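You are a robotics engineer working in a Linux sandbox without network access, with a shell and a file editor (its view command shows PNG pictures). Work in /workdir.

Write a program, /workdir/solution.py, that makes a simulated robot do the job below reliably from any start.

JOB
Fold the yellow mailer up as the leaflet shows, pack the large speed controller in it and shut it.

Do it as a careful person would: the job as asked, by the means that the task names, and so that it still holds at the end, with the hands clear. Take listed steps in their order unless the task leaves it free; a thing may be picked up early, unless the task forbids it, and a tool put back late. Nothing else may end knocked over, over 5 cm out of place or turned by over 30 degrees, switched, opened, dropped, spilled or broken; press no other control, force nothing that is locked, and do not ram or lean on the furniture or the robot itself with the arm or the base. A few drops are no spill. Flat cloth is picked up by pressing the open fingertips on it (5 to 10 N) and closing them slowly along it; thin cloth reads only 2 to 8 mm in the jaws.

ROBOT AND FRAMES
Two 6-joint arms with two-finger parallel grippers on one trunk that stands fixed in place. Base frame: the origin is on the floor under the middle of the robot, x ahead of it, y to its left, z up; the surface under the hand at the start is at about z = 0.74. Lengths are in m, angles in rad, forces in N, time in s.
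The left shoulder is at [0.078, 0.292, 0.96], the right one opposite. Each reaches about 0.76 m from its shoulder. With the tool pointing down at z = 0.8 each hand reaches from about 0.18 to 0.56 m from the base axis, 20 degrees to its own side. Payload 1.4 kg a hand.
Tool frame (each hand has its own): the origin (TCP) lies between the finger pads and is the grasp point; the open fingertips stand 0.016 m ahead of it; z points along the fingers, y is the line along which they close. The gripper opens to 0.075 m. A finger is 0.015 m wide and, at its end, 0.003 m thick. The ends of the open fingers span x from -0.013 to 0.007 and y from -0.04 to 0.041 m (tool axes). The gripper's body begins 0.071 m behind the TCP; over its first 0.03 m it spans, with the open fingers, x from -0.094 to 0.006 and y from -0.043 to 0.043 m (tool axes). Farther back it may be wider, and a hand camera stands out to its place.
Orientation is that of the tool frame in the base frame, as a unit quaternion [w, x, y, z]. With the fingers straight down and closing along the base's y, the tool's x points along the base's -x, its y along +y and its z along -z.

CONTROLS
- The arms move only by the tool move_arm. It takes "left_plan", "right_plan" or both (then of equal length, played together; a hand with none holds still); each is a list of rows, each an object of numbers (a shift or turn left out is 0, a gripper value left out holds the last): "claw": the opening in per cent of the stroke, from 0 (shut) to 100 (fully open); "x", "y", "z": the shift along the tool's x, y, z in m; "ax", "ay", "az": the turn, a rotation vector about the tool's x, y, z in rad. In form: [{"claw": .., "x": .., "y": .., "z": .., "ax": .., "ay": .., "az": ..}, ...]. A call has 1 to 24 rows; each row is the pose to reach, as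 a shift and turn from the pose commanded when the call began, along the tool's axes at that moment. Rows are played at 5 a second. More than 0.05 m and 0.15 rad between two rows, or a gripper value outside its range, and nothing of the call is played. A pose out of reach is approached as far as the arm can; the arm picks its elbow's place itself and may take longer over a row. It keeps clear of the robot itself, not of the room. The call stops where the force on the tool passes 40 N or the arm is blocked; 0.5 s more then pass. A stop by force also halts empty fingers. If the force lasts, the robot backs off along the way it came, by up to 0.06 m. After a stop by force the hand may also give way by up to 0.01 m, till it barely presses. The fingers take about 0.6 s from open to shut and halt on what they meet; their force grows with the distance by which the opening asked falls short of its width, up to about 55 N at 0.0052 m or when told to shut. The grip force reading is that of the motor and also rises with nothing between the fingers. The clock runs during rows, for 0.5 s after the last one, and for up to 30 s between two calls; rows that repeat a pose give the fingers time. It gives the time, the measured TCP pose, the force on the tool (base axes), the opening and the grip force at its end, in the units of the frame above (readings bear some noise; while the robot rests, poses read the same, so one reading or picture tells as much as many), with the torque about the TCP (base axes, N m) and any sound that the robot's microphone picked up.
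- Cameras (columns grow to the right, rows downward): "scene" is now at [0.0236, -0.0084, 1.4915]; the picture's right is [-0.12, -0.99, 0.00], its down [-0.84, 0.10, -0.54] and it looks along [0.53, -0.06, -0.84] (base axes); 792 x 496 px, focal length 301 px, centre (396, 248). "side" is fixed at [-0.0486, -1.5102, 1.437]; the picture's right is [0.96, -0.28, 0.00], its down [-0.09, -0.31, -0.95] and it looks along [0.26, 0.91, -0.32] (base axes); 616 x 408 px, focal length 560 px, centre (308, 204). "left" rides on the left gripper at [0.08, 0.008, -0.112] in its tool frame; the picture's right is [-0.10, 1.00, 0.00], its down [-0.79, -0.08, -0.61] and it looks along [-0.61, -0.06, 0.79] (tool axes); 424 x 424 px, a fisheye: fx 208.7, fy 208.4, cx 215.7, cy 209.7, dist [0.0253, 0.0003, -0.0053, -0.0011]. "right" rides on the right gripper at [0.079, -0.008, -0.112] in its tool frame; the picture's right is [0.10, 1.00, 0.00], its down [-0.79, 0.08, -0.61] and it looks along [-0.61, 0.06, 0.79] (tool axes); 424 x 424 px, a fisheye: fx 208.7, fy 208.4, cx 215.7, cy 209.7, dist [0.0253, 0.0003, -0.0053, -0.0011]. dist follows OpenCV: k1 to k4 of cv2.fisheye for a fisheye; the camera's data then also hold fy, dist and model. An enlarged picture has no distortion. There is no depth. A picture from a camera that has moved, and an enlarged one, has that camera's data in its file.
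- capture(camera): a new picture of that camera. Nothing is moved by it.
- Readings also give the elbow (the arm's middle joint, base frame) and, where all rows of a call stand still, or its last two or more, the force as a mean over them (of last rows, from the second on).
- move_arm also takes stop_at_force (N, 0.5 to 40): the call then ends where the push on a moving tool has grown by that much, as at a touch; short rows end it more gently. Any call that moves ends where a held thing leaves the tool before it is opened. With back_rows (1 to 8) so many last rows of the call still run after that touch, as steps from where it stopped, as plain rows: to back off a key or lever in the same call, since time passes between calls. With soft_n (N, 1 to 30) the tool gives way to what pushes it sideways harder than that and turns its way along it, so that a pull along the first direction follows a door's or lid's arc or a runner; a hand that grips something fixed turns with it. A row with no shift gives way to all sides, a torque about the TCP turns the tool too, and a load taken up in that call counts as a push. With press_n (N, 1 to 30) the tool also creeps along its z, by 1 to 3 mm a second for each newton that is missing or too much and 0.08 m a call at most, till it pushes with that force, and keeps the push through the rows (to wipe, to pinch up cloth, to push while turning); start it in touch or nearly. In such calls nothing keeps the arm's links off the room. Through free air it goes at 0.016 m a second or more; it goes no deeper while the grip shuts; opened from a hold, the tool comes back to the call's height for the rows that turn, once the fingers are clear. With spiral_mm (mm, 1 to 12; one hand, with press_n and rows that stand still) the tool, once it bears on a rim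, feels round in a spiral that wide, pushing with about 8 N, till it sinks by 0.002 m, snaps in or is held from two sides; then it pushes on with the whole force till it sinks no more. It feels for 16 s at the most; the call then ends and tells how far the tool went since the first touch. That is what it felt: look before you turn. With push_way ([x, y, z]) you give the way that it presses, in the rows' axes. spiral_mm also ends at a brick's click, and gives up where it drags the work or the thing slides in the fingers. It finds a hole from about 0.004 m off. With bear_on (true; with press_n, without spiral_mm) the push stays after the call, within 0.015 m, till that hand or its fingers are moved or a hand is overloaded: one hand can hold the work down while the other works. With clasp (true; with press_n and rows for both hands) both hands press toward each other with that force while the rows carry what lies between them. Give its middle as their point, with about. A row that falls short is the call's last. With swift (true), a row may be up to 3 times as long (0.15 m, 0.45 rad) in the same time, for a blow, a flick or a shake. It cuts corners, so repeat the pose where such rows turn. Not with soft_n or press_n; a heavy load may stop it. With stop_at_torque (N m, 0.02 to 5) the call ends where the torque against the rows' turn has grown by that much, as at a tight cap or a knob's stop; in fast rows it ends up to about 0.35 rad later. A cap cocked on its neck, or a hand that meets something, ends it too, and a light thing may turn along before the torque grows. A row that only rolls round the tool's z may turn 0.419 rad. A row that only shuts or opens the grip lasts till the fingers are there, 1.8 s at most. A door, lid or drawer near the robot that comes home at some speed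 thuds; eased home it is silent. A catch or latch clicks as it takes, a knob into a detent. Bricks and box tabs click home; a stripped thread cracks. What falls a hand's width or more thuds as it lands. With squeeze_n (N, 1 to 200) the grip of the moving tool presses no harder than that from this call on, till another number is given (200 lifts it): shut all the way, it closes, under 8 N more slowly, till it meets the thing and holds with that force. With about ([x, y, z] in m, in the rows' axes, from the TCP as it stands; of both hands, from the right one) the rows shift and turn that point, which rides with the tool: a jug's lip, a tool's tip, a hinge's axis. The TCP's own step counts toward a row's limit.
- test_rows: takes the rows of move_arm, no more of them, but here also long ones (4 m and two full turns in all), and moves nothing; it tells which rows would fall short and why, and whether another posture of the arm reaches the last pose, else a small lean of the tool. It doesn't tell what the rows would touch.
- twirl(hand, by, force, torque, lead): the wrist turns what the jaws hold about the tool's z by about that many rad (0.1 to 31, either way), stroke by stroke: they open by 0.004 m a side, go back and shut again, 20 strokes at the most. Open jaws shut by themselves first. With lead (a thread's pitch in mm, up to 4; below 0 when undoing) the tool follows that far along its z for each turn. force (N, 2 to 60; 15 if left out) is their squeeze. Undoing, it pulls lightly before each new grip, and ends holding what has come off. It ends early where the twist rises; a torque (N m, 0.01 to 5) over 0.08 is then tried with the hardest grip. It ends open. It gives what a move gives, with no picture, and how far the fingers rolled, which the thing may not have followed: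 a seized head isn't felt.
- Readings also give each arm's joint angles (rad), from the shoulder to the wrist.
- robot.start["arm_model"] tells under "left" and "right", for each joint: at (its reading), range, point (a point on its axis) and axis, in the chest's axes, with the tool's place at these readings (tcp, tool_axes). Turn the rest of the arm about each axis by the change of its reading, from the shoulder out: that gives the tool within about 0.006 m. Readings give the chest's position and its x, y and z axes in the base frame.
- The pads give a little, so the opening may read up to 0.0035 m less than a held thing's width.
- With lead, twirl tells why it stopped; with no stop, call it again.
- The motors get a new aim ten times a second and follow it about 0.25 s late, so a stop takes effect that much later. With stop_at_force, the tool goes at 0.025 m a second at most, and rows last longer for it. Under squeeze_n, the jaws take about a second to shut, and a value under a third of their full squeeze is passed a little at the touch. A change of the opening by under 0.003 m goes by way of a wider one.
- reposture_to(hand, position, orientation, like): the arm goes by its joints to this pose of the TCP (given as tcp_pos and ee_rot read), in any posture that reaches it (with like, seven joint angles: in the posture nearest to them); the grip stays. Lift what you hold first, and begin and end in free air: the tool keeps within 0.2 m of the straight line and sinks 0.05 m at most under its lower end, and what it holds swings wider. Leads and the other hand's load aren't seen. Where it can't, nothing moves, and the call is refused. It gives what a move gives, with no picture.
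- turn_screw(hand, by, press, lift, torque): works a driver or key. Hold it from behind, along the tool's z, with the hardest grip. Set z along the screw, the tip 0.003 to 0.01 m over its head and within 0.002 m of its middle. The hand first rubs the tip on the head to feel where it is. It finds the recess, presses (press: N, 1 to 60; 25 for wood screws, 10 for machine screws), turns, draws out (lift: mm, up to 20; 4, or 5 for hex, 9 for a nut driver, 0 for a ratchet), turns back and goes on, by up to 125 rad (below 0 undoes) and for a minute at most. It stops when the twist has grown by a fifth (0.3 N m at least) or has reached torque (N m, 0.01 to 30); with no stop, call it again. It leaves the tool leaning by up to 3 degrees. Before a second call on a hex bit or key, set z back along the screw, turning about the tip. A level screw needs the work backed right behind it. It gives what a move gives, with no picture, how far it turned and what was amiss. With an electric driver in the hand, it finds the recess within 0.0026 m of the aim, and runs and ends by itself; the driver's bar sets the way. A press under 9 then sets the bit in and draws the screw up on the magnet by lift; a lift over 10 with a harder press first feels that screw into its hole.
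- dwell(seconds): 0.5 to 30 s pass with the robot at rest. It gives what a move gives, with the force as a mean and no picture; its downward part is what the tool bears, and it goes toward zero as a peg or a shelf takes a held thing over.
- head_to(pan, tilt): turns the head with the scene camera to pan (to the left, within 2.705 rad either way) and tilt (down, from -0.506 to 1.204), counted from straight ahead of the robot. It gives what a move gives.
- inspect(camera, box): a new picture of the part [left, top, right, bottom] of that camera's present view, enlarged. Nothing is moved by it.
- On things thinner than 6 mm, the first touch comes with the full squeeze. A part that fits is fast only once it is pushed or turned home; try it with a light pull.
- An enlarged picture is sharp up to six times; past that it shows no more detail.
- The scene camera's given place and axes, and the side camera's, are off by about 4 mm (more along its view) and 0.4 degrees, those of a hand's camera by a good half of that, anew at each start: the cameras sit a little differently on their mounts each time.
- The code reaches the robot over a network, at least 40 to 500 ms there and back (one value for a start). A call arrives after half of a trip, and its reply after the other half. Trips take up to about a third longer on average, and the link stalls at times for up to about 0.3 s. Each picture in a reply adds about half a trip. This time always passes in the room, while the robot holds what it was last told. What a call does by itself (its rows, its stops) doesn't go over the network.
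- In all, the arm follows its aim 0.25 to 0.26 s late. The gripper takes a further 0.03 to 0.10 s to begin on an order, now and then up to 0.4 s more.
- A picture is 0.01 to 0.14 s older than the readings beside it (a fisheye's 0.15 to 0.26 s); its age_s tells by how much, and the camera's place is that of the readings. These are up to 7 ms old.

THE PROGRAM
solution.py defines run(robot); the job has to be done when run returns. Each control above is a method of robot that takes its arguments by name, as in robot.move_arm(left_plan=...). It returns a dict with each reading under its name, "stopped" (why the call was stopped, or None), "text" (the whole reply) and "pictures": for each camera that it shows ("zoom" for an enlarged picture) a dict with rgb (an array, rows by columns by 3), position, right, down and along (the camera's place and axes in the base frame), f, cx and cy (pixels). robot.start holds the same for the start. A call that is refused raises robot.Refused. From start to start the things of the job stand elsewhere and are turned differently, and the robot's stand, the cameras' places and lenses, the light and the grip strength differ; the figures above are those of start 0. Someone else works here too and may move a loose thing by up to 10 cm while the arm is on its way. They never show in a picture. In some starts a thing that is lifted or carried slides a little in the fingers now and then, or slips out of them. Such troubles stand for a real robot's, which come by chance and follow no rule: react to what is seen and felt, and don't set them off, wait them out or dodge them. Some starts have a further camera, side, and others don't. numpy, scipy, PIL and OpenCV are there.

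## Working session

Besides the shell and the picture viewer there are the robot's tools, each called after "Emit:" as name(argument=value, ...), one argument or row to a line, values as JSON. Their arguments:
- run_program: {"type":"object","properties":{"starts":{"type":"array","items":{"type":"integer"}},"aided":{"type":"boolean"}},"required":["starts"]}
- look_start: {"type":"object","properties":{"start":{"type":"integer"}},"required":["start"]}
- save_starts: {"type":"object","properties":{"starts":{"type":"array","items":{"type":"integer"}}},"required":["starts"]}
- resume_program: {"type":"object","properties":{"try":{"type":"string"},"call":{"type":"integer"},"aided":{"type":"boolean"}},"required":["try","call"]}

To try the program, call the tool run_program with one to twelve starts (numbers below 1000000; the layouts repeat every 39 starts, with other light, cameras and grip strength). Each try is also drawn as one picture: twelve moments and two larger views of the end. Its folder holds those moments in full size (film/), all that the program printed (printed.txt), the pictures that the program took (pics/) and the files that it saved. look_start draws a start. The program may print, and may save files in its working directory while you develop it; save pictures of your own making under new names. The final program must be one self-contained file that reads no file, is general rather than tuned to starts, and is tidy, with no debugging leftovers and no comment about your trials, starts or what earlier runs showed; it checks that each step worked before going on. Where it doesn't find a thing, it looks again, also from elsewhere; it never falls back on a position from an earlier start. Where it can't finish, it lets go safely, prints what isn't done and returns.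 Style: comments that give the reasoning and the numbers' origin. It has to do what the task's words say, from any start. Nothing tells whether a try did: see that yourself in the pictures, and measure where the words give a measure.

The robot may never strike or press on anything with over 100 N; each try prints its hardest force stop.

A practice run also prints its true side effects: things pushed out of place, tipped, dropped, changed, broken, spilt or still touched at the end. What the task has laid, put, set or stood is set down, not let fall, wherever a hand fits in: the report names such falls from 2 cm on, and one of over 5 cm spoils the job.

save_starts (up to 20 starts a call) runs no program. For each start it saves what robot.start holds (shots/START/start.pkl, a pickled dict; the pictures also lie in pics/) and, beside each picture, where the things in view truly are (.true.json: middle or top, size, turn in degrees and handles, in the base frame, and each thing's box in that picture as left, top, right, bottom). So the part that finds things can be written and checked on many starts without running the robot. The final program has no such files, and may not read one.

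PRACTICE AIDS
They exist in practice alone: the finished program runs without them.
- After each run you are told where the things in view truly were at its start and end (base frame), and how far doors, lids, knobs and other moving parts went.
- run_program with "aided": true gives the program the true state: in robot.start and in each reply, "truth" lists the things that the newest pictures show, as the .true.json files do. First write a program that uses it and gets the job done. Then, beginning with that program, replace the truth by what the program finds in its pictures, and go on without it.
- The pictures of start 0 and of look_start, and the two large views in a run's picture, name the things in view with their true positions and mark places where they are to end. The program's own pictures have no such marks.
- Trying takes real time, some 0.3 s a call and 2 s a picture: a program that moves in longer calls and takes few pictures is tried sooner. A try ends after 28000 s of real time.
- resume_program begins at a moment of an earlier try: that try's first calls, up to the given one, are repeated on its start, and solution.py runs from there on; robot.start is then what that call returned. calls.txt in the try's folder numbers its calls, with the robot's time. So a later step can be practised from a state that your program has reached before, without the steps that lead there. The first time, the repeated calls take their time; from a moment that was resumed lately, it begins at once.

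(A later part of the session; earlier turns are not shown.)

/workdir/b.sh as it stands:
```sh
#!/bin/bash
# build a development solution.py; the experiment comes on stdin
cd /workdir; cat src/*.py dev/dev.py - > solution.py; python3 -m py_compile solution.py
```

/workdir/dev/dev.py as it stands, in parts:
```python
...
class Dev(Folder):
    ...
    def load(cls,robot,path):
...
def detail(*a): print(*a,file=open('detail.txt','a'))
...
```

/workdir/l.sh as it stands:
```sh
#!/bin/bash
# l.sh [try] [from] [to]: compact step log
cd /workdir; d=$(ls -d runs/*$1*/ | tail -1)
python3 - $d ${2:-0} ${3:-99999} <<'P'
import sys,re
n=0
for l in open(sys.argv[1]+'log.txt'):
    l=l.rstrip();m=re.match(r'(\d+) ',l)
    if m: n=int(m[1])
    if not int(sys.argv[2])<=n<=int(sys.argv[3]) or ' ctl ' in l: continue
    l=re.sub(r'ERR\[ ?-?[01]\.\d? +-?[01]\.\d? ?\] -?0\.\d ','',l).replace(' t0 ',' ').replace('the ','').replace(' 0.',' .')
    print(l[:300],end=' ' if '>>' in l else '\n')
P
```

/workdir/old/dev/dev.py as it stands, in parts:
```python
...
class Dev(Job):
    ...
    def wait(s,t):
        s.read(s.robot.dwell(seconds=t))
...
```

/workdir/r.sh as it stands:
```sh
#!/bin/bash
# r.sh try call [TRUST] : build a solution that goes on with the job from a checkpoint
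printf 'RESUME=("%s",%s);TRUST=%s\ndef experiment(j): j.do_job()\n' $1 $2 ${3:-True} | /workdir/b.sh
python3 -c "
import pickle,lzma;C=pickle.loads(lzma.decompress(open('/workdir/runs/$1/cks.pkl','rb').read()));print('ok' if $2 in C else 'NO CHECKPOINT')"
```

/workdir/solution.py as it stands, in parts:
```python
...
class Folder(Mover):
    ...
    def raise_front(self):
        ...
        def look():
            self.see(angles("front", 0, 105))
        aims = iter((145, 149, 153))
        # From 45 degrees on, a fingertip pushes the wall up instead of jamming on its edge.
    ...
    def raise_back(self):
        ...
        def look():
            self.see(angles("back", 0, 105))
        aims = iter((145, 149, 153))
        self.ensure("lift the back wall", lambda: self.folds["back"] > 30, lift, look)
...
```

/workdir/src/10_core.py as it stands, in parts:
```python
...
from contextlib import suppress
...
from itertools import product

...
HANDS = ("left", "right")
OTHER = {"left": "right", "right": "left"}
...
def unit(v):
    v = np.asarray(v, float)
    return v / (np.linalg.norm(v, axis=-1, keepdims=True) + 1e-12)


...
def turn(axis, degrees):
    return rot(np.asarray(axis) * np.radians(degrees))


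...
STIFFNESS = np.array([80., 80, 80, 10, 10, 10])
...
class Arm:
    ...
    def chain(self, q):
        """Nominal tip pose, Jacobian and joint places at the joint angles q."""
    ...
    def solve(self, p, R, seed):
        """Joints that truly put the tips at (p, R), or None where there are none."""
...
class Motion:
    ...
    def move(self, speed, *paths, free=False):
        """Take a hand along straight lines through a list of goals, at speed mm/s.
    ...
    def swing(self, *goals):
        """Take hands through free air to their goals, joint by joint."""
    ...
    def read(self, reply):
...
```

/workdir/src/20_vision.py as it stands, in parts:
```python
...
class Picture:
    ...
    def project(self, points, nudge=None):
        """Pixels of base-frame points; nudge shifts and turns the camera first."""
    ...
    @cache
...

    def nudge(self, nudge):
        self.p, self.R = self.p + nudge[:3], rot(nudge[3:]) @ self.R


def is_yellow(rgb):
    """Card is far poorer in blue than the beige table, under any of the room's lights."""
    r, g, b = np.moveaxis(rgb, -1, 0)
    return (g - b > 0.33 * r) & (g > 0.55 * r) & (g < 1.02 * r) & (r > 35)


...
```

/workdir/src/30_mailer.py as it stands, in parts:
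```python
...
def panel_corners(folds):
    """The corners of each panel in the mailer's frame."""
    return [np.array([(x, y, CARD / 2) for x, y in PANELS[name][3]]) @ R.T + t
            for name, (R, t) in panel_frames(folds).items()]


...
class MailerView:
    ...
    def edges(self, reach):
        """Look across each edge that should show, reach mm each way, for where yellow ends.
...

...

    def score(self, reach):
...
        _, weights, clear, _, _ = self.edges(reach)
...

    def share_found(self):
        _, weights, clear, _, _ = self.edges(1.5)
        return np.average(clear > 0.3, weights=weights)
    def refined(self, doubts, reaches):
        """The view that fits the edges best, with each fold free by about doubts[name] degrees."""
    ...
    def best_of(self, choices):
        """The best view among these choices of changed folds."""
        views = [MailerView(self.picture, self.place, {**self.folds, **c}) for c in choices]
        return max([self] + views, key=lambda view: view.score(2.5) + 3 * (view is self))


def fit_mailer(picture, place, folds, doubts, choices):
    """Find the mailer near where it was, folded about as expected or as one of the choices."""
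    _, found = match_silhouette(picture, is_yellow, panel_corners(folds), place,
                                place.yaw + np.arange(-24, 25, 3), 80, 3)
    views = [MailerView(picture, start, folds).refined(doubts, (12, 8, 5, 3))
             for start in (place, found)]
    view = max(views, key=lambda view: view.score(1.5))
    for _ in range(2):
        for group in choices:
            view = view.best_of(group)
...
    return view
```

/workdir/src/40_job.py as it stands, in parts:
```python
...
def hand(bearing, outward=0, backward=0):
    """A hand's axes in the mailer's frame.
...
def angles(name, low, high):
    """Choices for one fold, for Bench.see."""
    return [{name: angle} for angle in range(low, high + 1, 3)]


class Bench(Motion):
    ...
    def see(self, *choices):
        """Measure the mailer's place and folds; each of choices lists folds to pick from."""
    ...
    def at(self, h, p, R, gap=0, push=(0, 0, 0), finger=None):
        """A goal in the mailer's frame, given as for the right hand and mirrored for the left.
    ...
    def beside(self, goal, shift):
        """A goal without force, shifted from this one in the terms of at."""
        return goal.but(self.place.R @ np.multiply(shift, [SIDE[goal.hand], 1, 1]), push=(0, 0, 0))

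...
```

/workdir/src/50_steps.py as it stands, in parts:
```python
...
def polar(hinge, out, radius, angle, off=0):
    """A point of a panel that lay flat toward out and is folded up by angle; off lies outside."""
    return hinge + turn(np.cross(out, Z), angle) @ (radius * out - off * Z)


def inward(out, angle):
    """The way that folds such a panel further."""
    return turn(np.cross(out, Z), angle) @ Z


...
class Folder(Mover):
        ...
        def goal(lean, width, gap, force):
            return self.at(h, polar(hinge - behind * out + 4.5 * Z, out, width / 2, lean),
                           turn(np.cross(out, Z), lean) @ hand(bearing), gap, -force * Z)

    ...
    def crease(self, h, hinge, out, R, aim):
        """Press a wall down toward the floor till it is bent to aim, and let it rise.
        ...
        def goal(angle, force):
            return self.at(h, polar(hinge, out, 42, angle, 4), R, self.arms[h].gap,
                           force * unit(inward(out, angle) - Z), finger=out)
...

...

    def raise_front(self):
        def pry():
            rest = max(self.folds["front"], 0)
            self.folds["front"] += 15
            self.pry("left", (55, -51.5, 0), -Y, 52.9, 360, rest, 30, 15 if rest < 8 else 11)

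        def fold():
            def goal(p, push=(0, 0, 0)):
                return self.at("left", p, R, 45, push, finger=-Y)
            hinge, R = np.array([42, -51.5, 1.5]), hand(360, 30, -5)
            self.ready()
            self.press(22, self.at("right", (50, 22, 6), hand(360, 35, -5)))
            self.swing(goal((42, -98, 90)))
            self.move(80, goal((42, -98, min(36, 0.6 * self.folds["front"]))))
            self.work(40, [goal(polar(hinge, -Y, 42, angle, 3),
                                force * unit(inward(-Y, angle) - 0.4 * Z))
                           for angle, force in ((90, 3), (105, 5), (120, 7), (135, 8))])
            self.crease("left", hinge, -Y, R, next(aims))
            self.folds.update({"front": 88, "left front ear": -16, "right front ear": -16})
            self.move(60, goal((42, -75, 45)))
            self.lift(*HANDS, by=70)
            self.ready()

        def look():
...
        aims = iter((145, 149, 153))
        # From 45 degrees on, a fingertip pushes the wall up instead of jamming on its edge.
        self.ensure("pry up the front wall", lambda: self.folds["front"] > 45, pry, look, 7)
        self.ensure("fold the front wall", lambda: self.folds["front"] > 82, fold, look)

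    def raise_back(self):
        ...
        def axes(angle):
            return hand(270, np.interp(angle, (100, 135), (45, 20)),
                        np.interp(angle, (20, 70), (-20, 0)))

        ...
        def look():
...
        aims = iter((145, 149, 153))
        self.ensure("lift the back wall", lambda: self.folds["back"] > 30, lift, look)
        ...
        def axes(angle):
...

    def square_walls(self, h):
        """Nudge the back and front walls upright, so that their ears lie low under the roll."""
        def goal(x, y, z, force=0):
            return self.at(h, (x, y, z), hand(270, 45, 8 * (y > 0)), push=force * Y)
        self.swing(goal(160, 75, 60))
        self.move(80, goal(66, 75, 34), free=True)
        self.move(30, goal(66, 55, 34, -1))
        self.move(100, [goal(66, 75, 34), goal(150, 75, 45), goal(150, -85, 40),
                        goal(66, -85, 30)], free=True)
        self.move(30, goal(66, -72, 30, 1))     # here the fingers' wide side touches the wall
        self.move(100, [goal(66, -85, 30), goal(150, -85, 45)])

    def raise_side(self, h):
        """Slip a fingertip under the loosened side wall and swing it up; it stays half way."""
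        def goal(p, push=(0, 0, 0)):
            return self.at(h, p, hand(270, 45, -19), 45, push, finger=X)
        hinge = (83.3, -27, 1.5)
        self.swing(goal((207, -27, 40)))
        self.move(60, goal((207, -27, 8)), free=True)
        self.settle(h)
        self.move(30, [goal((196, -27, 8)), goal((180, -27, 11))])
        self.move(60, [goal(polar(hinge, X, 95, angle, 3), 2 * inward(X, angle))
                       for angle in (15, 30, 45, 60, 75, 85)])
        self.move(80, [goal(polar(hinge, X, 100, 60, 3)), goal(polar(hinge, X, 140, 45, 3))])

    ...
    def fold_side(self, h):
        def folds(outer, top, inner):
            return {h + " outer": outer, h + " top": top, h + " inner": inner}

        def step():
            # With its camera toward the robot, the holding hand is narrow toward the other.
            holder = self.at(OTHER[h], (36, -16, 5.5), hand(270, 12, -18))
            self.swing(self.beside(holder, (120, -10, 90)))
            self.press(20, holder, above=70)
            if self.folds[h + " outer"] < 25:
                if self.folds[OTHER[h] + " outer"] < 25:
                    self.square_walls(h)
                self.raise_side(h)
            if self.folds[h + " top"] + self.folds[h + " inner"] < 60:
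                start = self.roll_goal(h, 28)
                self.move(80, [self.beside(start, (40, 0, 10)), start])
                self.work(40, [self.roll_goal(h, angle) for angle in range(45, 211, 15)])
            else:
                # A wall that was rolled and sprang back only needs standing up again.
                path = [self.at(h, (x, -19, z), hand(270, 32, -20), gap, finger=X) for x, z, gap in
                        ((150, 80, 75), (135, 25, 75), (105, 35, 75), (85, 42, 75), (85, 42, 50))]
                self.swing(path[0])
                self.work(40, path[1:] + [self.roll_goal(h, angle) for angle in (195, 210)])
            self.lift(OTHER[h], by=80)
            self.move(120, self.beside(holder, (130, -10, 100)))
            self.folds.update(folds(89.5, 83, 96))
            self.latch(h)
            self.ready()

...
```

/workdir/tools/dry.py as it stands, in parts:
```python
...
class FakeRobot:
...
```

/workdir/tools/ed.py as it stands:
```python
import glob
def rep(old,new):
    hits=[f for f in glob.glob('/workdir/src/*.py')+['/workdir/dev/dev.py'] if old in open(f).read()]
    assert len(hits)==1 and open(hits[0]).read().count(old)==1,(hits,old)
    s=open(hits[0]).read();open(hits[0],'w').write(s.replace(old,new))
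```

```bash
cd /workdir && awk '$1>=167 && $1<=195' runs/069_start12/detail.txt | grep -v "press\|ready\|lift" | cut -c1-150; PYTHONPATH=tools python3 - <<'E'
from ed import rep
rep('''    def score(self, reach):
        """Edges that are found count for this view, each once, and missing ones against it."""
        _, weights, clear, pixels, out = self.edges(reach)
        apart = np.linalg.norm(pixels[:, None] - pixels, axis=-1) / self.scale
        claims = (np.clip(1 - apart / 4, 0, 1) * (out @ out.T > 0.5)) @ (weights * (clear > 0))
        return weights @ (clear / np.maximum(claims, 1) - 0.35)
''','''    def unevenness(self):
        """The area (mm2) that belies this view: each panel should be card of one even shade."""
        shades, step = self.picture.shades(int(round(2 * self.scale)))
        rows, cols = np.ogrid[:shades.shape[0], :shades.shape[1]]
        across, down = ((step * index - centre) / focal for index, centre, focal
                        in zip((cols, rows), self.picture.centre, self.picture.focal))
        nearest, labels = np.zeros(shades.shape), np.zeros(shades.shape, int)
        for label, (corners, R) in enumerate(zip(panel_corners(self.folds), self.R), start=1):
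            inside = cv2.fillPoly(np.zeros(shades.shape, np.uint8),
                                  [np.int32(self.project(corners) * 16 / step)], 1, shift=4)
            a, b, c = self.place.R @ R[:, 2] @ self.picture.R / ((corners[0] - self.eye) @ R[:, 2])
            nearness = inside * (a * across + b * down + c)     # one over the depth
            labels[nearness > nearest], nearest = label, np.maximum(nearest, nearness)
        means = (np.bincount(labels.ravel(), shades.ravel()) + 1) \\
            / (np.bincount(labels.ravel(), shades.ravel() > 0) + 1)
        means[0] = 0
        return np.minimum(2 * np.abs(shades - means[labels]), 1).sum() * (step / self.scale) ** 2

    def score(self, reach):
        """Edges that are found count for this view; missing ones and uneven shades against it."""
        _, weights, clear, _, _ = self.edges(reach)
        return weights @ (clear - 0.5) - self.unevenness() / 10
''')
rep('''    def nudge(self, nudge):
''','''    @cache
    def shades(self, step):
        """Every step-th pixel: nil off the card, and from 0.5 for black to 1.5 for lit card."""
        rgb = cv2.blur(self.rgb, (step | 1,) * 2)[::step, ::step]
        red = rgb[..., 0] * is_yellow(rgb)
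        return (red > 0) * (0.5 + red / (np.percentile(red, 98) + 1))

    def nudge(self, nudge):
''')
rep('''        shades, step = self.picture.shades(int(round(2 * self.scale)))
''','''        step = max(1, round(2 * self.scale))
        shades = self.picture.shades(step)
''')
rep("from itertools import product","from functools import cache\nfrom itertools import product")
rep('''    for group in choices:
        view = view.best_of(group)
    return view.refined(doubts, (5, 3, 2))
''','''    for _ in range(2):
        for group in choices:
            view = view.best_of(group)
        view = view.refined(doubts, (5, 3, 2))
    return view
''')
rep('''            self.see(angles("front", 0, 105))
        aims''','''            self.see_wall("front")
        aims''')
rep('''            self.see(angles("back", 0, 105))
''','''            self.see_wall("back")
''')
rep('''    def raise_front(self):
''','''    def see_wall(self, end):
        """Measure the front or back wall; creasing it bends its ears outward."""
        ears = [{f"{h} {end} ear": angle for h in HANDS} for angle in range(-51, 1, 3)]
        self.see(angles(end, 0, 105), *[ears] * (self.folds[end] > 70))

    def raise_front(self):
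''')
E
python3 --version; time python3 tools/t_see.py runs/06[789]*/see*.pkl
```

```text
168 fold:1374 lag[-2 -1 -1] L[-44.4,-76.9,91.1]f[-1,2,1]w45 g0 m[-5,0,1] 0 t0 
169 fold:1375 lag[-1  0  1] L[-43.4,-75.2,38.6]f[0,0,2]w45 g0 m[-5,0,1] 0 t0 
170 fold:1376 lag[-1 -1 -2] lag[1 0 2] L[-43.4,-2.5,33.6]f[0,-8,7]w45 g2 m[-5,0,1] 0 t0 F=137 lO=0.0 lfe=-4.9 rfe=-4.9
171 crease:1352 lag[ -7 -20 -11] L[-49.6,-17.1,20.2]f[1,-5,6]w45 g2 m[-5,0,1] 0 t0 F=133 lfe=-1.1 rfe=-1.1
172 crease:1357 lag[ -7 -20 -11] L[-49.5,-17.3,19.8]f[1,-5,2]w45 g2 m[-5,0,1] 0 t0 
174 crease:1359 lag[-4 -7 -3] L[-46.2,-29.3,42.1]f[-1,3,-1]w45 g0 m[-6,1,1] -1 t0 F=89
175 fold:1381 lag[1 1 0] L[-41.6,-52.0,47.0]f[0,4,-1]w45 g0 m[-6,1,1] -1 t0 F=75
184 fold:1374 lag[0 0 0] L[-42.6,-75.8,91.5]f[0,2,1]w45 g0 m[-5,0,1] -0 t0 
185 fold:1375 lag[0 0 1] L[-42.5,-75.6,38.5]f[0,0,2]w45 g0 m[-5,0,1] -0 t0 
186 fold:1376 lag[-2  1 -1] lag[0 0 2] L[-44.2,-0.2,34.0]f[-1,-8,8]w46 g2 R[50.1,21.9,7.8]f[-1,1,15] m[-5,1,1] -0 t0 F=139 lfe=-8 rfe=-8
187 crease:1352 lag[-2 -2  3] L[-44.1,3.0,31.1]f[-1,-7,14]w44 g1 m[-5,1,1] -0 t0 F=144 lfe=-20 rfe=-20
188 crease:1352 lag[-2 -2  4] L[-44.1,4.6,29.2]f[-1,-5,18]w44 g1 m[-5,1,1] -0 t0 F=148 lfe=-30 rfe=-30
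189 crease:1352 lag[-1  0  0] L[-43.8,7.7,23.9]f[-1,-4,16]w44 g0 m[-5,1,1] -0 t0 F=157 lfe=-63 rfe=-63
190 crease:1357 lag[-1  1 -1] L[-43.8,9.0,22.1]f[0,1,14]w44 g0 m[-5,1,1] -0 t0 F=160 lfe=-74 rfe=-74
192 crease:1359 lag[-1 -1 -1] L[-43.6,-23.4,44.4]f[0,3,-1]w44 g0 m[-5,1,1] -0 t0 F=100 lfe=-42 rfe=-42
193 fold:1381 lag[0 1 1] L[-42.1,-51.8,48.0]f[0,3,-2]w44 g0 m[-5,1,1] -0 t0 F=95
Python 3.13.15
067_12/181 0.92 lfe:-16/1
067_12/200 0.92 lfe:-16/1
067_12/217 0.91 lfe:-12/0
068_12/178 0.91 lfe:-15/-6
068_12/193 0.81 lfe:-15/-6 rfe:-9/-6
069_12/179 0.78 lfe:-16/-1 rfe:-16/-1
069_12/197 0.87 lfe:-17/-42 rfe:-16/-42
069_12/213 0.87 lfe:-16/-42 rfe:-17/-42
40 pictures
real	0m20.412s
user	0m35.911s
sys	0m0.284s
```

```bash
cd /workdir && cat > /tmp/d.py <<'E'
import glob,pickle
exec(''.join(open(f).read() for f in sorted(glob.glob('/workdir/src/*.py')))+open('/workdir/dev/dev.py').read())
class FR: start={};Refused=KeyError
np.set_printoptions(precision=2)
for n,aim in((170,145),(186,149)):
    j=Dev.load(FR,('069_start12',n));a=j.arms['left'];j.tell=lambda *k:0
    def play(plans,**o):
        p,R,J,_=a.chain(a.reading)
        for q,g in [(a.command,0)]+plans['left'][:-1]:
            tau=STIFFNESS*(q-a.reading);w=np.linalg.solve(J.T,tau);print((q-a.reading).round(3),'F',w[:3]@j.place.R,'M',w[3:]@j.place.R)
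    j.play=play;print(a.reading,a.trail.round(3).tolist())
    j.move(40,j.at('left',polar(np.array([42,-51.5,1.5]),-Y,42,aim,4),hand(360,30,-5),45,10*unit(inward(-Y,aim)-Z),finger=-Y))
J=a.chain(a.reading)[2][:3];C=j.place.R.T@J/STIFFNESS@J.T@j.place.R;print(np.linalg.eigh(C*1000))
E
python3 /tmp/d.py
```

```text
[ 0.43  0.37  2.27  0.21  1.11 -1.15] [[0.011, 0.003, 0.002, 0.017, 0.018, 0.019], [0.006, 0.011, 0.007, 0.017, 0.016, 0.013]]
[-0.01  0.03 -0.03 -0.07  0.05 -0.04] F [ 1.46 17.08 -8.79] M [-2.94  0.49 -1.36]
[-0.02  0.03 -0.02 -0.04  0.05 -0.03] F [ 0.53 14.58 -8.71] M [-2.54  0.31 -1.14]
[-0.02  0.07 -0.02  0.01  0.05 -0.04] F [  1.84  22.75 -14.47] M [-4.74  0.74 -2.13]
[-0.02  0.07 -0.02  0.01  0.05 -0.04] F [  2.58  26.36 -15.59] M [-5.57  0.93 -2.45]
[ 0.42  0.38  2.25  0.22  1.1  -1.17] [[0.011, 0.003, 0.002, 0.015, 0.018, 0.02], [0.007, 0.011, 0.007, 0.017, 0.016, 0.01]]
[-0.01  0.03 -0.03 -0.07  0.05 -0.03] F [ 1.67 16.36 -8.63] M [-2.82  0.49 -1.26]
[-0.    0.03 -0.02 -0.05  0.05 -0.03] F [ 3.49 13.67 -8.62] M [-2.4   0.82 -1.02]
[-0.01  0.06 -0.03 -0.01  0.04 -0.04] F [  2.23  23.5  -12.76] M [-4.86  0.78 -2.15]
[-0.01  0.08 -0.02 -0.02  0.04 -0.03] F [  3.54  27.12 -18.66] M [-5.42  0.68 -2.3 ]
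[-0.02  0.09 -0.03 -0.02  0.05 -0.03] F [  3.95  29.17 -19.63] M [-5.85  0.83 -2.44]
EighResult(eigenvalues=array([ 0.88,  5.02, 10.63]), eigenvectors=array([[-0.35, -0.88, -0.31],
       [-0.27,  0.41, -0.87],
       [ 0.9 , -0.22, -0.39]]))
```

```bash
cd /workdir && PYTHONPATH=tools python3 - <<'E'
from ed import rep
rep("def crease(self, h, hinge, out, R, aim):","def crease(self, h, hinge, out, R, aim, downward):")
rep('''        A push that is more downward than square to the wall keeps the mailer from sliding.
        Only a pad has the friction for that; the back of a finger would slip.
''','''        A push that is more downward than square to the wall keeps the mailer from sliding, but
        the finger slips on a wall that slopes the way in which the wrist gives.
''')
rep("force * unit(inward(out, angle) - Z), finger=out)","force * unit(inward(out, angle) - downward * Z), finger=out)")
rep("np.arctan2(up, along) + 4.5 / radius)","np.arctan2(up, along) + 4 / radius)")
rep('''                                force * unit(inward(-Y, angle) - 0.4 * Z))
                           for angle, force in ((90, 3), (105, 5), (120, 7), (135, 8))])
            self.crease("left", hinge, -Y, R, next(aims))
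''','''                                8 * (angle - rest) / (135 - rest) * inward(-Y, angle + 12))
                           for angle in (90, 105, 120, 135)])
            self.crease("left", hinge, -Y, R, next(aims), 0.1)
''')
rep('''            hinge, R = np.array([42, -51.5, 1.5]), hand(360, 30, -5)
''','''            hinge, R, rest = np.array([42, -51.5, 1.5]), hand(360, 30, -5), self.folds["front"]
''')
rep('''min(36, 0.6 * self.folds["front"])''','min(36, 0.6 * rest)')
rep("axes(140), next(aims))","axes(140), next(aims), 1)")
rep('''            self.see_wall("front")
        aims = iter((145, 149, 153))''','''            self.see_wall("front")
        aims = iter((144, 147, 150))''')
rep('''            self.see_wall("back")
        aims = iter((145, 149, 153))''','''            self.see_wall("back")
        aims = iter((144, 147, 150))''')
rep('''        self.move(80, [self.beside(goal(-30), x * X) for x in (35, 3)], free=True)
''','''        first = goal(min(-30, self.folds[f"{h} {end} ear"] - 10))
        self.move(80, [self.beside(first, x * X) for x in (35, 3)], free=True)
''')
E
./r.sh 068_start12 163
```

```text
ok
```

Emit:
resume_program(
  try="068_start12",
  call=163,
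  aided=true,
)

```text
start 12: the program ran to its end; ended at 764 s after 162 calls; force stops 0; side effects: none; picture: runs/070_start12/film.png
truly, at the start (base frame, m): yellow mailer middle [0.383, 0.339, 0.741], turned -114.0 degrees; large speed controller middle [0.47, -0.037, 0.758], turned -162.0 degrees; yellow mailer inside top [0.387, 0.338, 0.743], turned -114.0 degrees; orange lead middle [0.32, -0.315, 0.743]; red lead middle [0.265, -0.315, 0.743]; blue lead middle [0.375, -0.315, 0.743]; orange plug middle [0.317, -0.431, 0.746], turned 180.0 degrees; red plug middle [0.262, -0.429, 0.746], turned 180.0 degrees; blue plug middle [0.372, -0.431, 0.746], turned 180.0 degrees; yellow mailer right front ear middle [0.272, 0.277, 0.741], turned to -0.0 degrees (shut 90.0, open 0.0); orange plug middle [0.317, -0.199, 0.746], turned 0.0 degrees; yellow mailer front wall middle [0.312, 0.371, 0.741], turned to 0.0 degrees (shut 90.0, open 0.0); red plug middle [0.262, -0.201, 0.746], turned 0.0 degrees; blue plug middle [0.372, -0.199, 0.746], turned 0.0 degrees; yellow mailer right outer wall middle [0.338, 0.239, 0.741], turned to -0.0 degrees (shut 90.0, open 0.0); yellow mailer right wall top middle [0.326, 0.212, 0.741], turned to -0.0 degrees (shut 90.0, open 0.0)
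truly, at the end (base frame, m): yellow mailer middle [0.424, 0.062, 0.741], turned -86.0 degrees; large speed controller middle [0.585, -0.079, 0.758], turned -166.0 degrees; yellow mailer inside top [0.428, 0.062, 0.743], turned -86.0 degrees; blue plug middle [0.372, -0.199, 0.746], turned 0.0 degrees; yellow mailer right wall top middle [0.432, -0.053, 0.787], turned to 39.7 degrees (shut 90.0, open 0.0); yellow mailer left inner wall middle [0.412, 0.23, 0.746], turned to 8.4 degrees (shut 90.0, open 0.0); orange plug middle [0.317, -0.199, 0.746], turned 0.0 degrees; yellow mailer right inner wall middle [0.431, -0.029, 0.799], turned to 67.6 degrees (shut 90.0, open 0.0); yellow mailer left wall top middle [0.414, 0.202, 0.742], turned to 0.4 degrees (shut 90.0, open 0.0); yellow mailer right outer wall middle [0.431, -0.037, 0.763], turned to 51.9 degrees (shut 90.0, open 0.0); yellow mailer right lid wing middle [0.496, -0.024, 0.844], turned to -1.2 degrees (shut 90.0, open 0.0); yellow mailer right front ear middle [0.397, -0.023, 0.769], turned to 83.1 degrees (shut 90.0, open 0.0); yellow mailer left lid wing middle [0.483, 0.158, 0.844], turned to 0.1 degrees (shut 90.0, open 0.0); red plug middle [0.262, -0.201, 0.746], turned 0.0 degrees; yellow mailer left outer wall middle [0.416, 0.172, 0.742], turned to 0.3 degrees (shut 90.0, open 0.0); yellow mailer left front ear middle [0.386, 0.141, 0.769], turned to 85.0 degrees (shut 90.0, open 0.0)
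truly, parts that move: yellow mailer right front ear turns from 90 (shut) to 0 (open) degrees: -0 at the start, -28.4 to 147.2 on the way, 83.1 at the end; yellow mailer front wall turns from 90 (shut) to 0 (open) degrees: 0 at the start, 0 to 147 on the way, 82.7 at the end; yellow mailer right outer wall turns from 90 (shut) to 0 (open) degrees: -0 at the start, -0.8 to 90.6 on the way, 51.9 at the end; yellow mailer right wall top turns from 90 (shut) to 0 (open) degrees: -0 at the start, -3.7 to 72.3 on the way, 39.7 at the end; yellow mailer left inner wall turns from 90 (shut) to 0 (open) degrees: 8.4 at the start, 8.4 to 8.4 on the way, 8.4 at the end; yellow mailer left front ear turns from 90 (shut) to 0 (open) degrees: 0.8 at the start, -28.4 to 151.7 on the way, 85 at the end; yellow mailer left wall top turns from 90 (shut) to 0 (open) degrees: 0.6 at the start, 0.4 to 0.6 on the way, 0.4 at the end; yellow mailer left outer wall turns from 90 (shut) to 0 (open) degrees: 0.9 at the start, 0 to 0.9 on the way, 0.3 at the end
```

```bash
cd /workdir; ./l.sh
```

```text
163 >> fold front wall 180 see t380 .351 .068 -92.9 F=88 B=8 lI=8 lfe=-13 rI=9 rfe=-13 t8
180 >> lift back wall 192 see t416 .352 .067 -94.2 B=38 t0
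192 >> fold back wall 211 see t463 .352 .067 -94.3 F=85 B=91 lbe=-21 rbe=-21 t0
211 >> slide mailer on 220 see t483 .398 .065 -89.9 B=87 t0
222 >> turn in right ears 239 see t531 .397 .065 -89.9 F=81 B=84 rfe=83 rbe=99 rfe:69/83
239 >> turn in left ears 256 see t580 .397 .065 -89.9 B=73 lfe=86 lbe=78 t0
258 >> lock right wall   !! 281 ['stopped in row 12 (right hand): held thin']
291 see t664 .408 .067 -88.9 B=81 rO=52 rT=40 rI=66 rbe=103 rT:55/40 rI:46/66
291 >> lock right wall 308 see t714 .415 .063 -87.4  rT:56/40 rI:47/67
308 >> lock right wall 325 see t764 .423 .057 -85.9  rT:56/40 rI:48/68
EXC [('experiment', 1945), ('do_job', 1786), ('fold_side', 1612), ('ensure', 1912), ('ensure', 1084)] Failed('could not lock right wall: it did not stay so')
```

```bash
cd /workdir && cat > d.sh <<'E'
#!/bin/bash
# d.sh try from to [grep -v pattern]
cd /workdir; awk -v a=$2 -v b=$3 '$1>=a && $1<=b' $(ls -d runs/*$1*/ | tail -1)detail.txt | grep -v "${4:-press\|ready\|lift\|park}" | sed -E 's/\.[0-9]([],])/\1/g; s/\[ +/[/g; s/ +/ /g; s/ -?0 t0 / /; s/:[0-9]*([0-9][0-9][0-9]) /\1 /; s/ g0//' | cut -c1-170
E
chmod +x d.sh; ./d.sh 070 226 254 | grep "=" ; ./d.sh 070 262 306
```

```text
227 poke_ear497 lag[15 9 -4] R[126,87,11]f[3,-2,2] m[-5,0,1] rbe=-23
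228 poke_ear499 lag[1 -2 -4] R[47,31,11]f[3,-4,1] m[-5,0,1] B=84 rbe=153
230 poke_ear501 lag[0 0 -1] R[149,18,17]f[-1,3,-2] m[-5,0,1] rbe=87
233 poke_ear499 lag[3 -6 -3] R[55,-30,12]f[0,1,0] m[-5,0,1] F=82 rfe=147
235 poke_ear501 lag[-1 0 -1] R[149,-19,18]f[-3,2,-2] m[-5,0,1] rfe=83
244 poke_ear497 lag[-13 6 -2] L[-125,84,13]f[-3,2,2] m[-5,1,1] lbe=-30
245 poke_ear499 lag[0 -9 -6] L[-46,24,9]f[-3,-4,1] m[-5,1,1] B=78 lbe=143
247 poke_ear501 lag[1 -2 -2] L[-148,17,16]f[1,-1,1] m[-5,1,1] B=72 lbe=77
250 poke_ear499 lag[-1 -8 -4] L[-53,-32,11]f[-1,4,-2] m[-5,1,1] lfe=151
252 poke_ear501 lag[0 0 -1] L[-149,-19,17]f[2,-3,2] m[-5,1,1] lfe=86
263 square_walls523 lag[0 -1 -1] R[160,73,58]f[0,-7,1] m[-5,1,1] 
264 square_walls524 lag[16 6 -1] R[81,81,33]f[7,-6,3] m[-7,3,1] 2 t0 rw=-2.5
265 square_walls525 lag[16 5 3] R[81,60,36]f[6,5,-1] m[-7,3,1] 2 t0 B=83 rw=0.3
266 square_walls526 lag[-2 -1 1] R[64,-85,30]f[1,-2,2] m[-7,3,1] 2 t0 B=77
267 square_walls528 lag[-1 1 1] R[65,-71,30]f[1,-5,2] m[-7,3,1] 2 t0 F=93
268 square_walls529 lag[0 1 0] R[149,-84,45]f[-1,2,-2] m[-7,3,1] 2 t0 F=87
269 raise_side536 lag[-2 1 1] R[189,-28,56]f[0,2,-2]w45 m[-7,3,1] 2 t0 
270 raise_side537 lag[-1 -1 -1] R[190,-31,22]f[1,0,3]w45 m[-7,3,1] 2 t0 
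271 raise_side538 lag[-1 3 3] R[190,-26,26]f[-1,0,-2]w45 m[-7,3,1] 2 t0 
272 raise_side538 lag[0 -1 -1] R[190,-30,23]f[0,0,3]w45 m[-7,3,1] 2 t0 
273 raise_side539 lag[3 -1 -3] R[167,-31,23]f[2,-1,-1]w45 m[-7,3,1] 2 t0 rI=12 rO=2.3 rT=1.6
274 raise_side540 lag[-6 -1 4] R[72,-31,115]f[3,-4,-1]w45 g1 m[-7,3,1] 2 t0 F=86 rI=19 rO=76 rT=7 rfe=87 rw=-1.3
275 raise_side542 lag[-1 0 0] R[167,-29,113]f[-1,2,-2]w45 m[-7,3,1] 2 t0 rI=12 rO=36 rT=1.3 rfe=83
276 step595 lag[1 -2 -1] R[161,-21,39]f[3,-3,2] m[-7,3,1] 2 t0 
277 step596 lag[-5 -2 1] lag[-1 0 1] R[65,-20,44]f[5,-1,6]w35 g1 m[-7,3,1] 2 t0 B=78 F=84 rI=44 rO=91 rT=72 rbe=99 rfe=92
279 step604 lag[0 2 2] L[-165,-24,107]f[1,3,-1] R[65,-19,43]f[2,0,5]w35 g1 m[-7,3,1] 2 t0 
280 latch569 lag[-4 1 3] R[63,-18,18]f[3,-3,2]w36 g1 m[-10,4,1] 2 t0 rI=80 rO=89 rT=69 rbe=91 rfe=89
283 latch570 lag[-3 -2 -1] R[77,-21,7]f[1,1,7]w9 g4 m[-7,5,1] B=81 rI=117 rO=90 rT=63 rbe=90
284 latch575 lag[-5 3 11] R[72,-16,21]f[-4,3,-2]w14 g1 m[-9,10,10] 1 t6 F=83 rI=112 rT=62
285 latch576 lag[-6 4 12] R[79,-15,21]f[-3,3,-1]w75 m[-8,12,1] 1 t0 rI=66 rO=52 rT=40 rbe=86 rfe=83
286 latch577 lag[-5 3 12] R[80,-16,97]f[-1,0,-2]w75 m[-8,12,1] 1 t0 
287 latch578 lag[-3 3 10] R[203,-36,119]f[-3,2,1]w75 m[-8,12,1] 1 t0 
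292 step587 lag[1 0 0] L[-154,-25,95]f[-1,0,1] R[231,-46,125]f[-1,0,1] m[-6,1,1] 
296 step601 lag[1 -2 -2] R[119,-24,97]f[1,-2,2]w75 m[-6,1,1] 
298 step602 lag[-1 -10 -12] lag[0 0 1] R[68,-28,30]f[4,-2,3]w35 m[-6,1,1] B=82 rI=88 rO=85 rT=50 rbe=88 rfe=88
300 step604 lag[2 2 0] L[-164,-24,105]f[1,3,-1] R[68,-28,30]f[3,-2,3]w35 g1 m[-6,1,1] 
301 latch569 lag[0 -3 -2] L[-165,-26,105]f[1,3,0] R[66,-22,13]f[5,-3,1]w35 m[-7,4,1] 1 t0 rI=95 rO=88 rT=55
302 latch570 lag[-2 0 2] R[78,-19,9]f[1,-1,11]w9 g8 m[-5,8,1] rI=116 rO=90 rT=64 rbe=90 rfe=90
303 latch575 lag[1 -1 -1] R[78,-20,9]f[-3,3,-2]w15 g1 m[-3,8,3] 1 t1 rI=110 rO=90 rT=63
304 latch576 lag[1 1 0] R[86,-18,10]f[-4,3,-2]w75 m[0,8,1] 2 t0 rI=67 rO=52 rT=40 rbe=87 rfe=83
305 latch577 lag[0 0 0] R[85,-18,85]f[0,0,-2]w75 m[0,8,1] 2 t0 
306 latch578 lag[0 0 0] R[208,-38,109]f[-2,3,0]w75 m[0,8,1] 2 t0 
```

```bash
cd /workdir && PYTHONPATH=tools python3 - <<'E'
from ed import rep
s=open('/workdir/src/50_steps.py').read()
a=s.index("    def square_walls");b=s.index("    def raise_side")
rep(s[a:b],'''    def square_wall(self, h, end):
        """Push the back or front wall upright, till its ears stand on the floor.

        On a wall that leans out by 7 degrees, they stick up too far to roll a side wall over.
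        """
        def goal(x, angle, off, force=0):
            if end == "back":       # the hand tips with the wall, and so stays behind the wing
                return self.at(h, polar((x, 51.5, 1.5), Y, 33, angle, off + 4),
                               turn(X, angle - 90) @ hand(270, 45, 10), push=-force * Y)
            # It is the fingers' wide side that touches the front wall.
            return self.at(h, (x, -71 - off, 30), hand(270, 45), push=force * Y)
        start = goal(66, self.folds[end], 16)
        away = self.beside(start, (90, 0, 45))
        self.swing(away)
        self.move(80, start, free=True)
        self.move(30, goal(66, 94, 0, 2))
        self.wait(2)
        self.move(100, [goal(66, 82, 16), away])
        self.folds[end] = 86

''')
rep('''            if self.folds[h + " outer"] < 25:
                if self.folds[OTHER[h] + " outer"] < 25:
                    self.square_walls(h)
''','''            for end in ("back", "front"):
                if self.folds[end] < 85.5:
                    self.square_wall(h, end)
            if self.folds[h + " outer"] < 25:
''')
E
cat > tools/pre.py <<'E'
# pre.py try call : kinematic dry run of the rest of the job from a checkpoint
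import sys;T,N=sys.argv[1],int(sys.argv[2]);__name__='x'
exec(open('/workdir/tools/dry.py').read());exec(open('/workdir/dev/dev.py').read())
d=Dev.load(FakeRobot({}),(T,N));j=object.__new__(Dry);vars(j).update(vars(d));j.robot=FakeRobot({});j.bad={};j.out=[];j.env=[];fit_controller=lambda *a:j.controller
try: exec(sys.argv[3])
except Failed as e: print('FAIL',e,['%s%d'%(f.name,f.lineno) for f in traceback.extract_tb(e.__traceback__) if f.filename=='<string>'][-4:-1])
print({k:round(v) for k,v in j.bad.items()})
E
python3 tools/pre.py 070_start12 258 'j.fold_side("right");j.folds["back"]=68;j.folds["front"]=80;j.fold_side("left")'
```

```text
FAIL the right hand cannot reach [0.478, -0.091, 0.812] ['step1599', 'square_wall1532', 'swing275']
{}
```

```bash
cd /workdir && PYTHONPATH=tools python3 - <<'E'
from ed import rep
s=open('/workdir/src/50_steps.py').read()
a=s.index("        def goal(x, angle, off, force=0):");b=s.index("        self.folds[end] = 86")
rep(s[a:b],'''        def goal(angle, off, force=0):
            if end == "back":       # by the wing, which is in the way of the wall itself
                return self.at(h, polar((94, 51.5, 1.5), Y, 105, angle, off), hand(360, 45))
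            return self.at(h, polar((62, -51.5, 1.5), -Y, 38, angle, off), hand(360, 40, -22),
                           push=force * Y)
        start = goal(self.folds[end], 25)
        self.swing(self.beside(start, (70, 0, 30)))
        self.move(80, start, free=True)
        self.move(40, goal(102 if end == "back" else 94, 4, 2))     # the lid's crease gives, too
        self.wait(2)
        self.move(100, [goal(85, 25), self.beside(goal(85, 25), (70, 0, 30))])
''')
E
python3 tools/pre.py 070_start12 258 'j.fold_side("right");j.folds["back"]=68;j.folds["front"]=80;j.fold_side("left")'; ./r.sh 070_start12 258
```

```text
{}
ok
```

Emit:
resume_program(
  try="070_start12",
  call=258,
  aided=true,
)

```text
start 12: the program ran to its end; ended at 601 s after 8 calls; force stops 0; side effects: none; picture: runs/071_start12/film.png
truly, at the start (base frame, m): yellow mailer middle [0.383, 0.339, 0.741], turned -114.0 degrees; large speed controller middle [0.47, -0.037, 0.758], turned -162.0 degrees; yellow mailer inside top [0.387, 0.338, 0.743], turned -114.0 degrees; orange lead middle [0.32, -0.315, 0.743]; red lead middle [0.265, -0.315, 0.743]; blue lead middle [0.375, -0.315, 0.743]; orange plug middle [0.317, -0.431, 0.746], turned 180.0 degrees; red plug middle [0.262, -0.429, 0.746], turned 180.0 degrees; blue plug middle [0.372, -0.431, 0.746], turned 180.0 degrees; yellow mailer right front ear middle [0.272, 0.277, 0.741], turned to -0.0 degrees (shut 90.0, open 0.0); orange plug middle [0.317, -0.199, 0.746], turned 0.0 degrees; yellow mailer front wall middle [0.312, 0.371, 0.741], turned to 0.0 degrees (shut 90.0, open 0.0); red plug middle [0.262, -0.201, 0.746], turned 0.0 degrees; blue plug middle [0.372, -0.199, 0.746], turned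 0.0 degrees; yellow mailer right outer wall middle [0.338, 0.239, 0.741], turned to -0.0 degrees (shut 90.0, open 0.0); yellow mailer right wall top middle [0.326, 0.212, 0.741], turned to -0.0 degrees (shut 90.0, open 0.0)
truly, at the end (base frame, m): yellow mailer middle [0.397, 0.069, 0.742], turned -90.0 degrees; large speed controller middle [0.585, -0.079, 0.758], turned -166.0 degrees; yellow mailer inside top [0.401, 0.069, 0.743], turned -90.0 degrees; blue plug middle [0.372, -0.199, 0.746], turned 0.0 degrees; orange plug middle [0.317, -0.199, 0.746], turned 0.0 degrees; yellow mailer left inner wall middle [0.397, 0.238, 0.746], turned to 8.4 degrees (shut 90.0, open 0.0); yellow mailer right inner wall middle [0.397, -0.1, 0.744], turned to 7.4 degrees (shut 90.0, open 0.0); yellow mailer right wall top middle [0.397, -0.071, 0.742], turned to -1.3 degrees (shut 90.0, open 0.0); yellow mailer left wall top middle [0.397, 0.209, 0.742], turned to 0.5 degrees (shut 90.0, open 0.0); red plug middle [0.262, -0.201, 0.746], turned 0.0 degrees; yellow mailer right outer wall middle [0.397, -0.041, 0.742], turned to -0.3 degrees (shut 90.0, open 0.0); yellow mailer right front ear middle [0.364, -0.013, 0.77], turned to 83.1 degrees (shut 90.0, open 0.0); yellow mailer right lid wing middle [0.48, -0.022, 0.841], turned to 0.0 degrees (shut 90.0, open 0.0); yellow mailer left outer wall middle [0.397, 0.179, 0.742], turned to 0.1 degrees (shut 90.0, open 0.0); yellow mailer left front ear middle [0.364, 0.151, 0.77], turned to 85.7 degrees (shut 90.0, open 0.0); yellow mailer left lid wing middle [0.48, 0.16, 0.84], turned to 0.1 degrees (shut 90.0, open 0.0)
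truly, parts that move: yellow mailer right front ear turns from 90 (shut) to 0 (open) degrees: -0 at the start, -28.4 to 147.2 on the way, 83.1 at the end; yellow mailer front wall turns from 90 (shut) to 0 (open) degrees: 0 at the start, 0 to 147 on the way, 81.8 at the end; yellow mailer right outer wall turns from 90 (shut) to 0 (open) degrees: -0 at the start, -0.8 to 0.4 on the way, -0.3 at the end; yellow mailer right wall top turns from 90 (shut) to 0 (open) degrees: -0 at the start, -3.7 to 0.5 on the way, -1.3 at the end; yellow mailer left inner wall turns from 90 (shut) to 0 (open) degrees: 8.4 at the start, 8.4 to 8.4 on the way, 8.4 at the end; yellow mailer left front ear turns from 90 (shut) to 0 (open) degrees: 0.8 at the start, -28.4 to 151.7 on the way, 85.7 at the end; yellow mailer left wall top turns from 90 (shut) to 0 (open) degrees: 0.6 at the start, 0.5 to 0.6 on the way, 0.5 at the end; yellow mailer left outer wall turns from 90 (shut) to 0 (open) degrees: 0.9 at the start, 0 to 0.9 on the way, 0.1 at the end
```

```bash
cd /workdir; ./l.sh; ./d.sh 071 258 999 | grep square | grep = | head -8
```

```text
258 >> fold back wall   TROUBLE ['fold', 'swing'] Failed('left hand cannot reach [0.534, .223, .88]')
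EXC [('experiment', 1952), ('do_job', 1787), ('raise_back', 1474), ('ensure', 1919), ('ensure', 1082), ('look', 1471), ('see_wall', 1392)] TypeError("can't multiply sequence by non-int of type 'numpy.bool'")
```

```bash
cd /workdir && PYTHONPATH=tools python3 - <<'E'
from ed import rep
rep('''        self.see(angles(end, 0, 105), *[ears] * (self.folds[end] > 70))
''','''        self.see(angles(end, 0, 105), ears if self.folds[end] > 70 else [])
''')
rep("{k for g in ch for k in g[0]}","{k for g in ch if g for k in g[0]}")
rep('''    def shift(s,st):
''','''    def raise_front(s):
        if s.folds['back']<30: super().raise_front()
    def raise_back(s):
        if s.folds['right back ear']<30: super().raise_back()
    def fold_ears(s,h):
        if s.folds['right outer']<25: super().fold_ears(h)
    def pack(s):
        if s.folds['flap']<20: super().pack()
    def shift(s,st):
''')
E
./r.sh 070_start12 258
```

```text
ok
```

Emit:
resume_program(
  try="070_start12",
  call=258,
  aided=true,
)

```text
start 12: the program ran to its end; ended at 879 s after 128 calls; force stops 0; side effects: none; picture: runs/072_start12/film.png
truly, at the start (base frame, m): yellow mailer middle [0.383, 0.339, 0.741], turned -114.0 degrees; large speed controller middle [0.47, -0.037, 0.758], turned -162.0 degrees; yellow mailer inside top [0.387, 0.338, 0.743], turned -114.0 degrees; orange lead middle [0.32, -0.315, 0.743]; red lead middle [0.265, -0.315, 0.743]; blue lead middle [0.375, -0.315, 0.743]; orange plug middle [0.317, -0.431, 0.746], turned 180.0 degrees; red plug middle [0.262, -0.429, 0.746], turned 180.0 degrees; blue plug middle [0.372, -0.431, 0.746], turned 180.0 degrees; yellow mailer right front ear middle [0.272, 0.277, 0.741], turned to -0.0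 degrees (shut 90.0, open 0.0); orange plug middle [0.317, -0.199, 0.746], turned 0.0 degrees; yellow mailer front wall middle [0.312, 0.371, 0.741], turned to 0.0 degrees (shut 90.0, open 0.0); red plug middle [0.262, -0.201, 0.746], turned 0.0 degrees; blue plug middle [0.372, -0.199, 0.746], turned 0.0 degrees; yellow mailer right outer wall middle [0.338, 0.239, 0.741], turned to -0.0 degrees (shut 90.0, open 0.0); yellow mailer right wall top middle [0.326, 0.212, 0.741], turned to -0.0 degrees (shut 90.0, open 0.0)
truly, at the end (base frame, m): yellow mailer middle [0.397, 0.072, 0.741], turned -89.0 degrees; large speed controller middle [0.403, 0.071, 0.761], turned 180.0 degrees; yellow mailer inside top [0.401, 0.072, 0.743], turned -89.0 degrees; red plug middle [0.262, -0.429, 0.746], turned 180.0 degrees; orange plug middle [0.317, -0.431, 0.746], turned 180.0 degrees; blue plug middle [0.372, -0.431, 0.746], turned 180.0 degrees; red lead middle [0.265, -0.315, 0.743]; orange lead middle [0.32, -0.315, 0.743]; blue lead middle [0.375, -0.315, 0.743]; red plug middle [0.262, -0.201, 0.746], turned 0.0 degrees; orange plug middle [0.317, -0.199, 0.746], turned 0.0 degrees; blue plug middle [0.372, -0.199, 0.746], turned 0.0 degrees; purple pack middle [0.492, -0.755, 0.752], turned -90.0 degrees; yellow mailer left wall top middle [0.396, 0.152, 0.795], turned to 84.8 degrees (shut 90.0, open 0.0); yellow mailer left lid wing middle [0.435, 0.143, 0.846], turned to 94.6 degrees (shut 90.0, open 0.0); yellow mailer left front ear middle [0.367, 0.151, 0.766], turned to 89.4 degrees (shut 90.0, open 0.0)
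truly, parts that move: yellow mailer right front ear turns from 90 (shut) to 0 (open) degrees: -0 at the start, -0 to 90 on the way, 89.4 at the end; yellow mailer front wall turns from 90 (shut) to 0 (open) degrees: 0 at the start, 0 to 92.7 on the way, 90.9 at the end; yellow mailer right outer wall turns from 90 (shut) to 0 (open) degrees: -0 at the start, -0 to 90.4 on the way, 89.5 at the end; yellow mailer right wall top turns from 90 (shut) to 0 (open) degrees: -0 at the start, -0 to 97.3 on the way, 83.7 at the end; yellow mailer left inner wall turns from 90 (shut) to 0 (open) degrees: 8.4 at the start, 8.4 to 95.8 on the way, 94.4 at the end; yellow mailer right inner wall turns from 90 (shut) to 0 (open) degrees: 7.8 at the start, 7.8 to 105.5 on the way, 95.4 at the end; yellow mailer left wall top turns from 90 (shut) to 0 (open) degrees: 0.5 at the start, 0.4 to 98.8 on the way, 84.8 at the end; yellow mailer left outer wall turns from 90 (shut) to 0 (open) degrees: -0 at the start, -0 to 90.5 on the way, 89.5 at the end
```

```bash
cd /workdir; ./l.sh; ./d.sh 072 258 999 | grep square | grep = | head -8
```

```text
262 >> lock right wall   !! 288 ['stopped in row 10 (right hand): held thin']
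  !! 289 ['heard: click']
299 see t673 .397 .073 -89.9 F=85 B=87 lI=8 lfe=85 lbe=77 rO=90 rT=84 rI=96 rfe=83 rbe=99 rw=6 rw:0/6
299 >> lock left wall   !! 322 ['heard: click']
329 see t751 .398 .066 -89.7 F=90 lO=90 lT=85 lI=96 lfe=89 rfe=89 rbe=89 rfe:83/89 rbe:99/89 lfe:85/89
331 >> fold right wing 344 see t790 .398 .066 -89.9 rw=95 rw:120/95
344 >> fold left wing 357 see t825 .397 .066 -89.3 lw=95 t0
359 >> pack speed controller 381 see t874 .397 .066 -89.3  t0
EXC [('experiment', 1960), ('do_job', 1794), ('pack', 1902), ('pack', 1677), ('ensure', 1927), ('ensure', 1082), ('look', 1675), ('find_controller', 1889), ('find_controller', 963), ('park', 1026), ('swing', 275), ('must_reach', 249)] Failed('left hand cannot reach [0.4, .5, .98]')
269 square_wall532 lag[5 22 1] R[98,55,105]f[-1,8,-2] m[-5,0,1] B=90 flap=-8 lid=-2.0 rw=17
271 square_wall534 lag[-1 2 3] R[163,87,137]f[-1,2,-1] m[-5,0,1] B=89 rw=6
274 square_wall532 lag[-2 -2 1] R[59,-55,40]f[2,-6,3] m[-5,0,1] F=93
276 square_wall534 lag[-2 2 2] R[130,-77,69]f[-3,2,-2] m[-5,0,1] F=87
306 square_wall532 lag[2 -2 0] L[-59,-55,39]f[-1,-6,1] m[-5,0,1] F=91
```

```bash
cd /workdir && python3 tools/t_see.py -v runs/072_start12/see_0344.pkl runs/072_start12/see_0381.pkl runs/070_start12/see_0239.pkl | cut -c1-200; python3 - <<'E'
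import cv2;i=cv2.imread('/workdir/view/a.png');cv2.imwrite('/workdir/view/a.png',cv2.resize(i,None,fx=.8,fy=.8,interpolation=cv2.INTER_AREA))
E
```

```text
072_12/344 0.70 rw:120/95 F=90 B=87 lbe=77 rbe=89
072_12/381 0.75  F=90 B=88 lbe=77 rbe=89
070_12/239 0.90 rfe:69/83 F=81 B=84 lbe=-21 rbe=99
3 pictures
```

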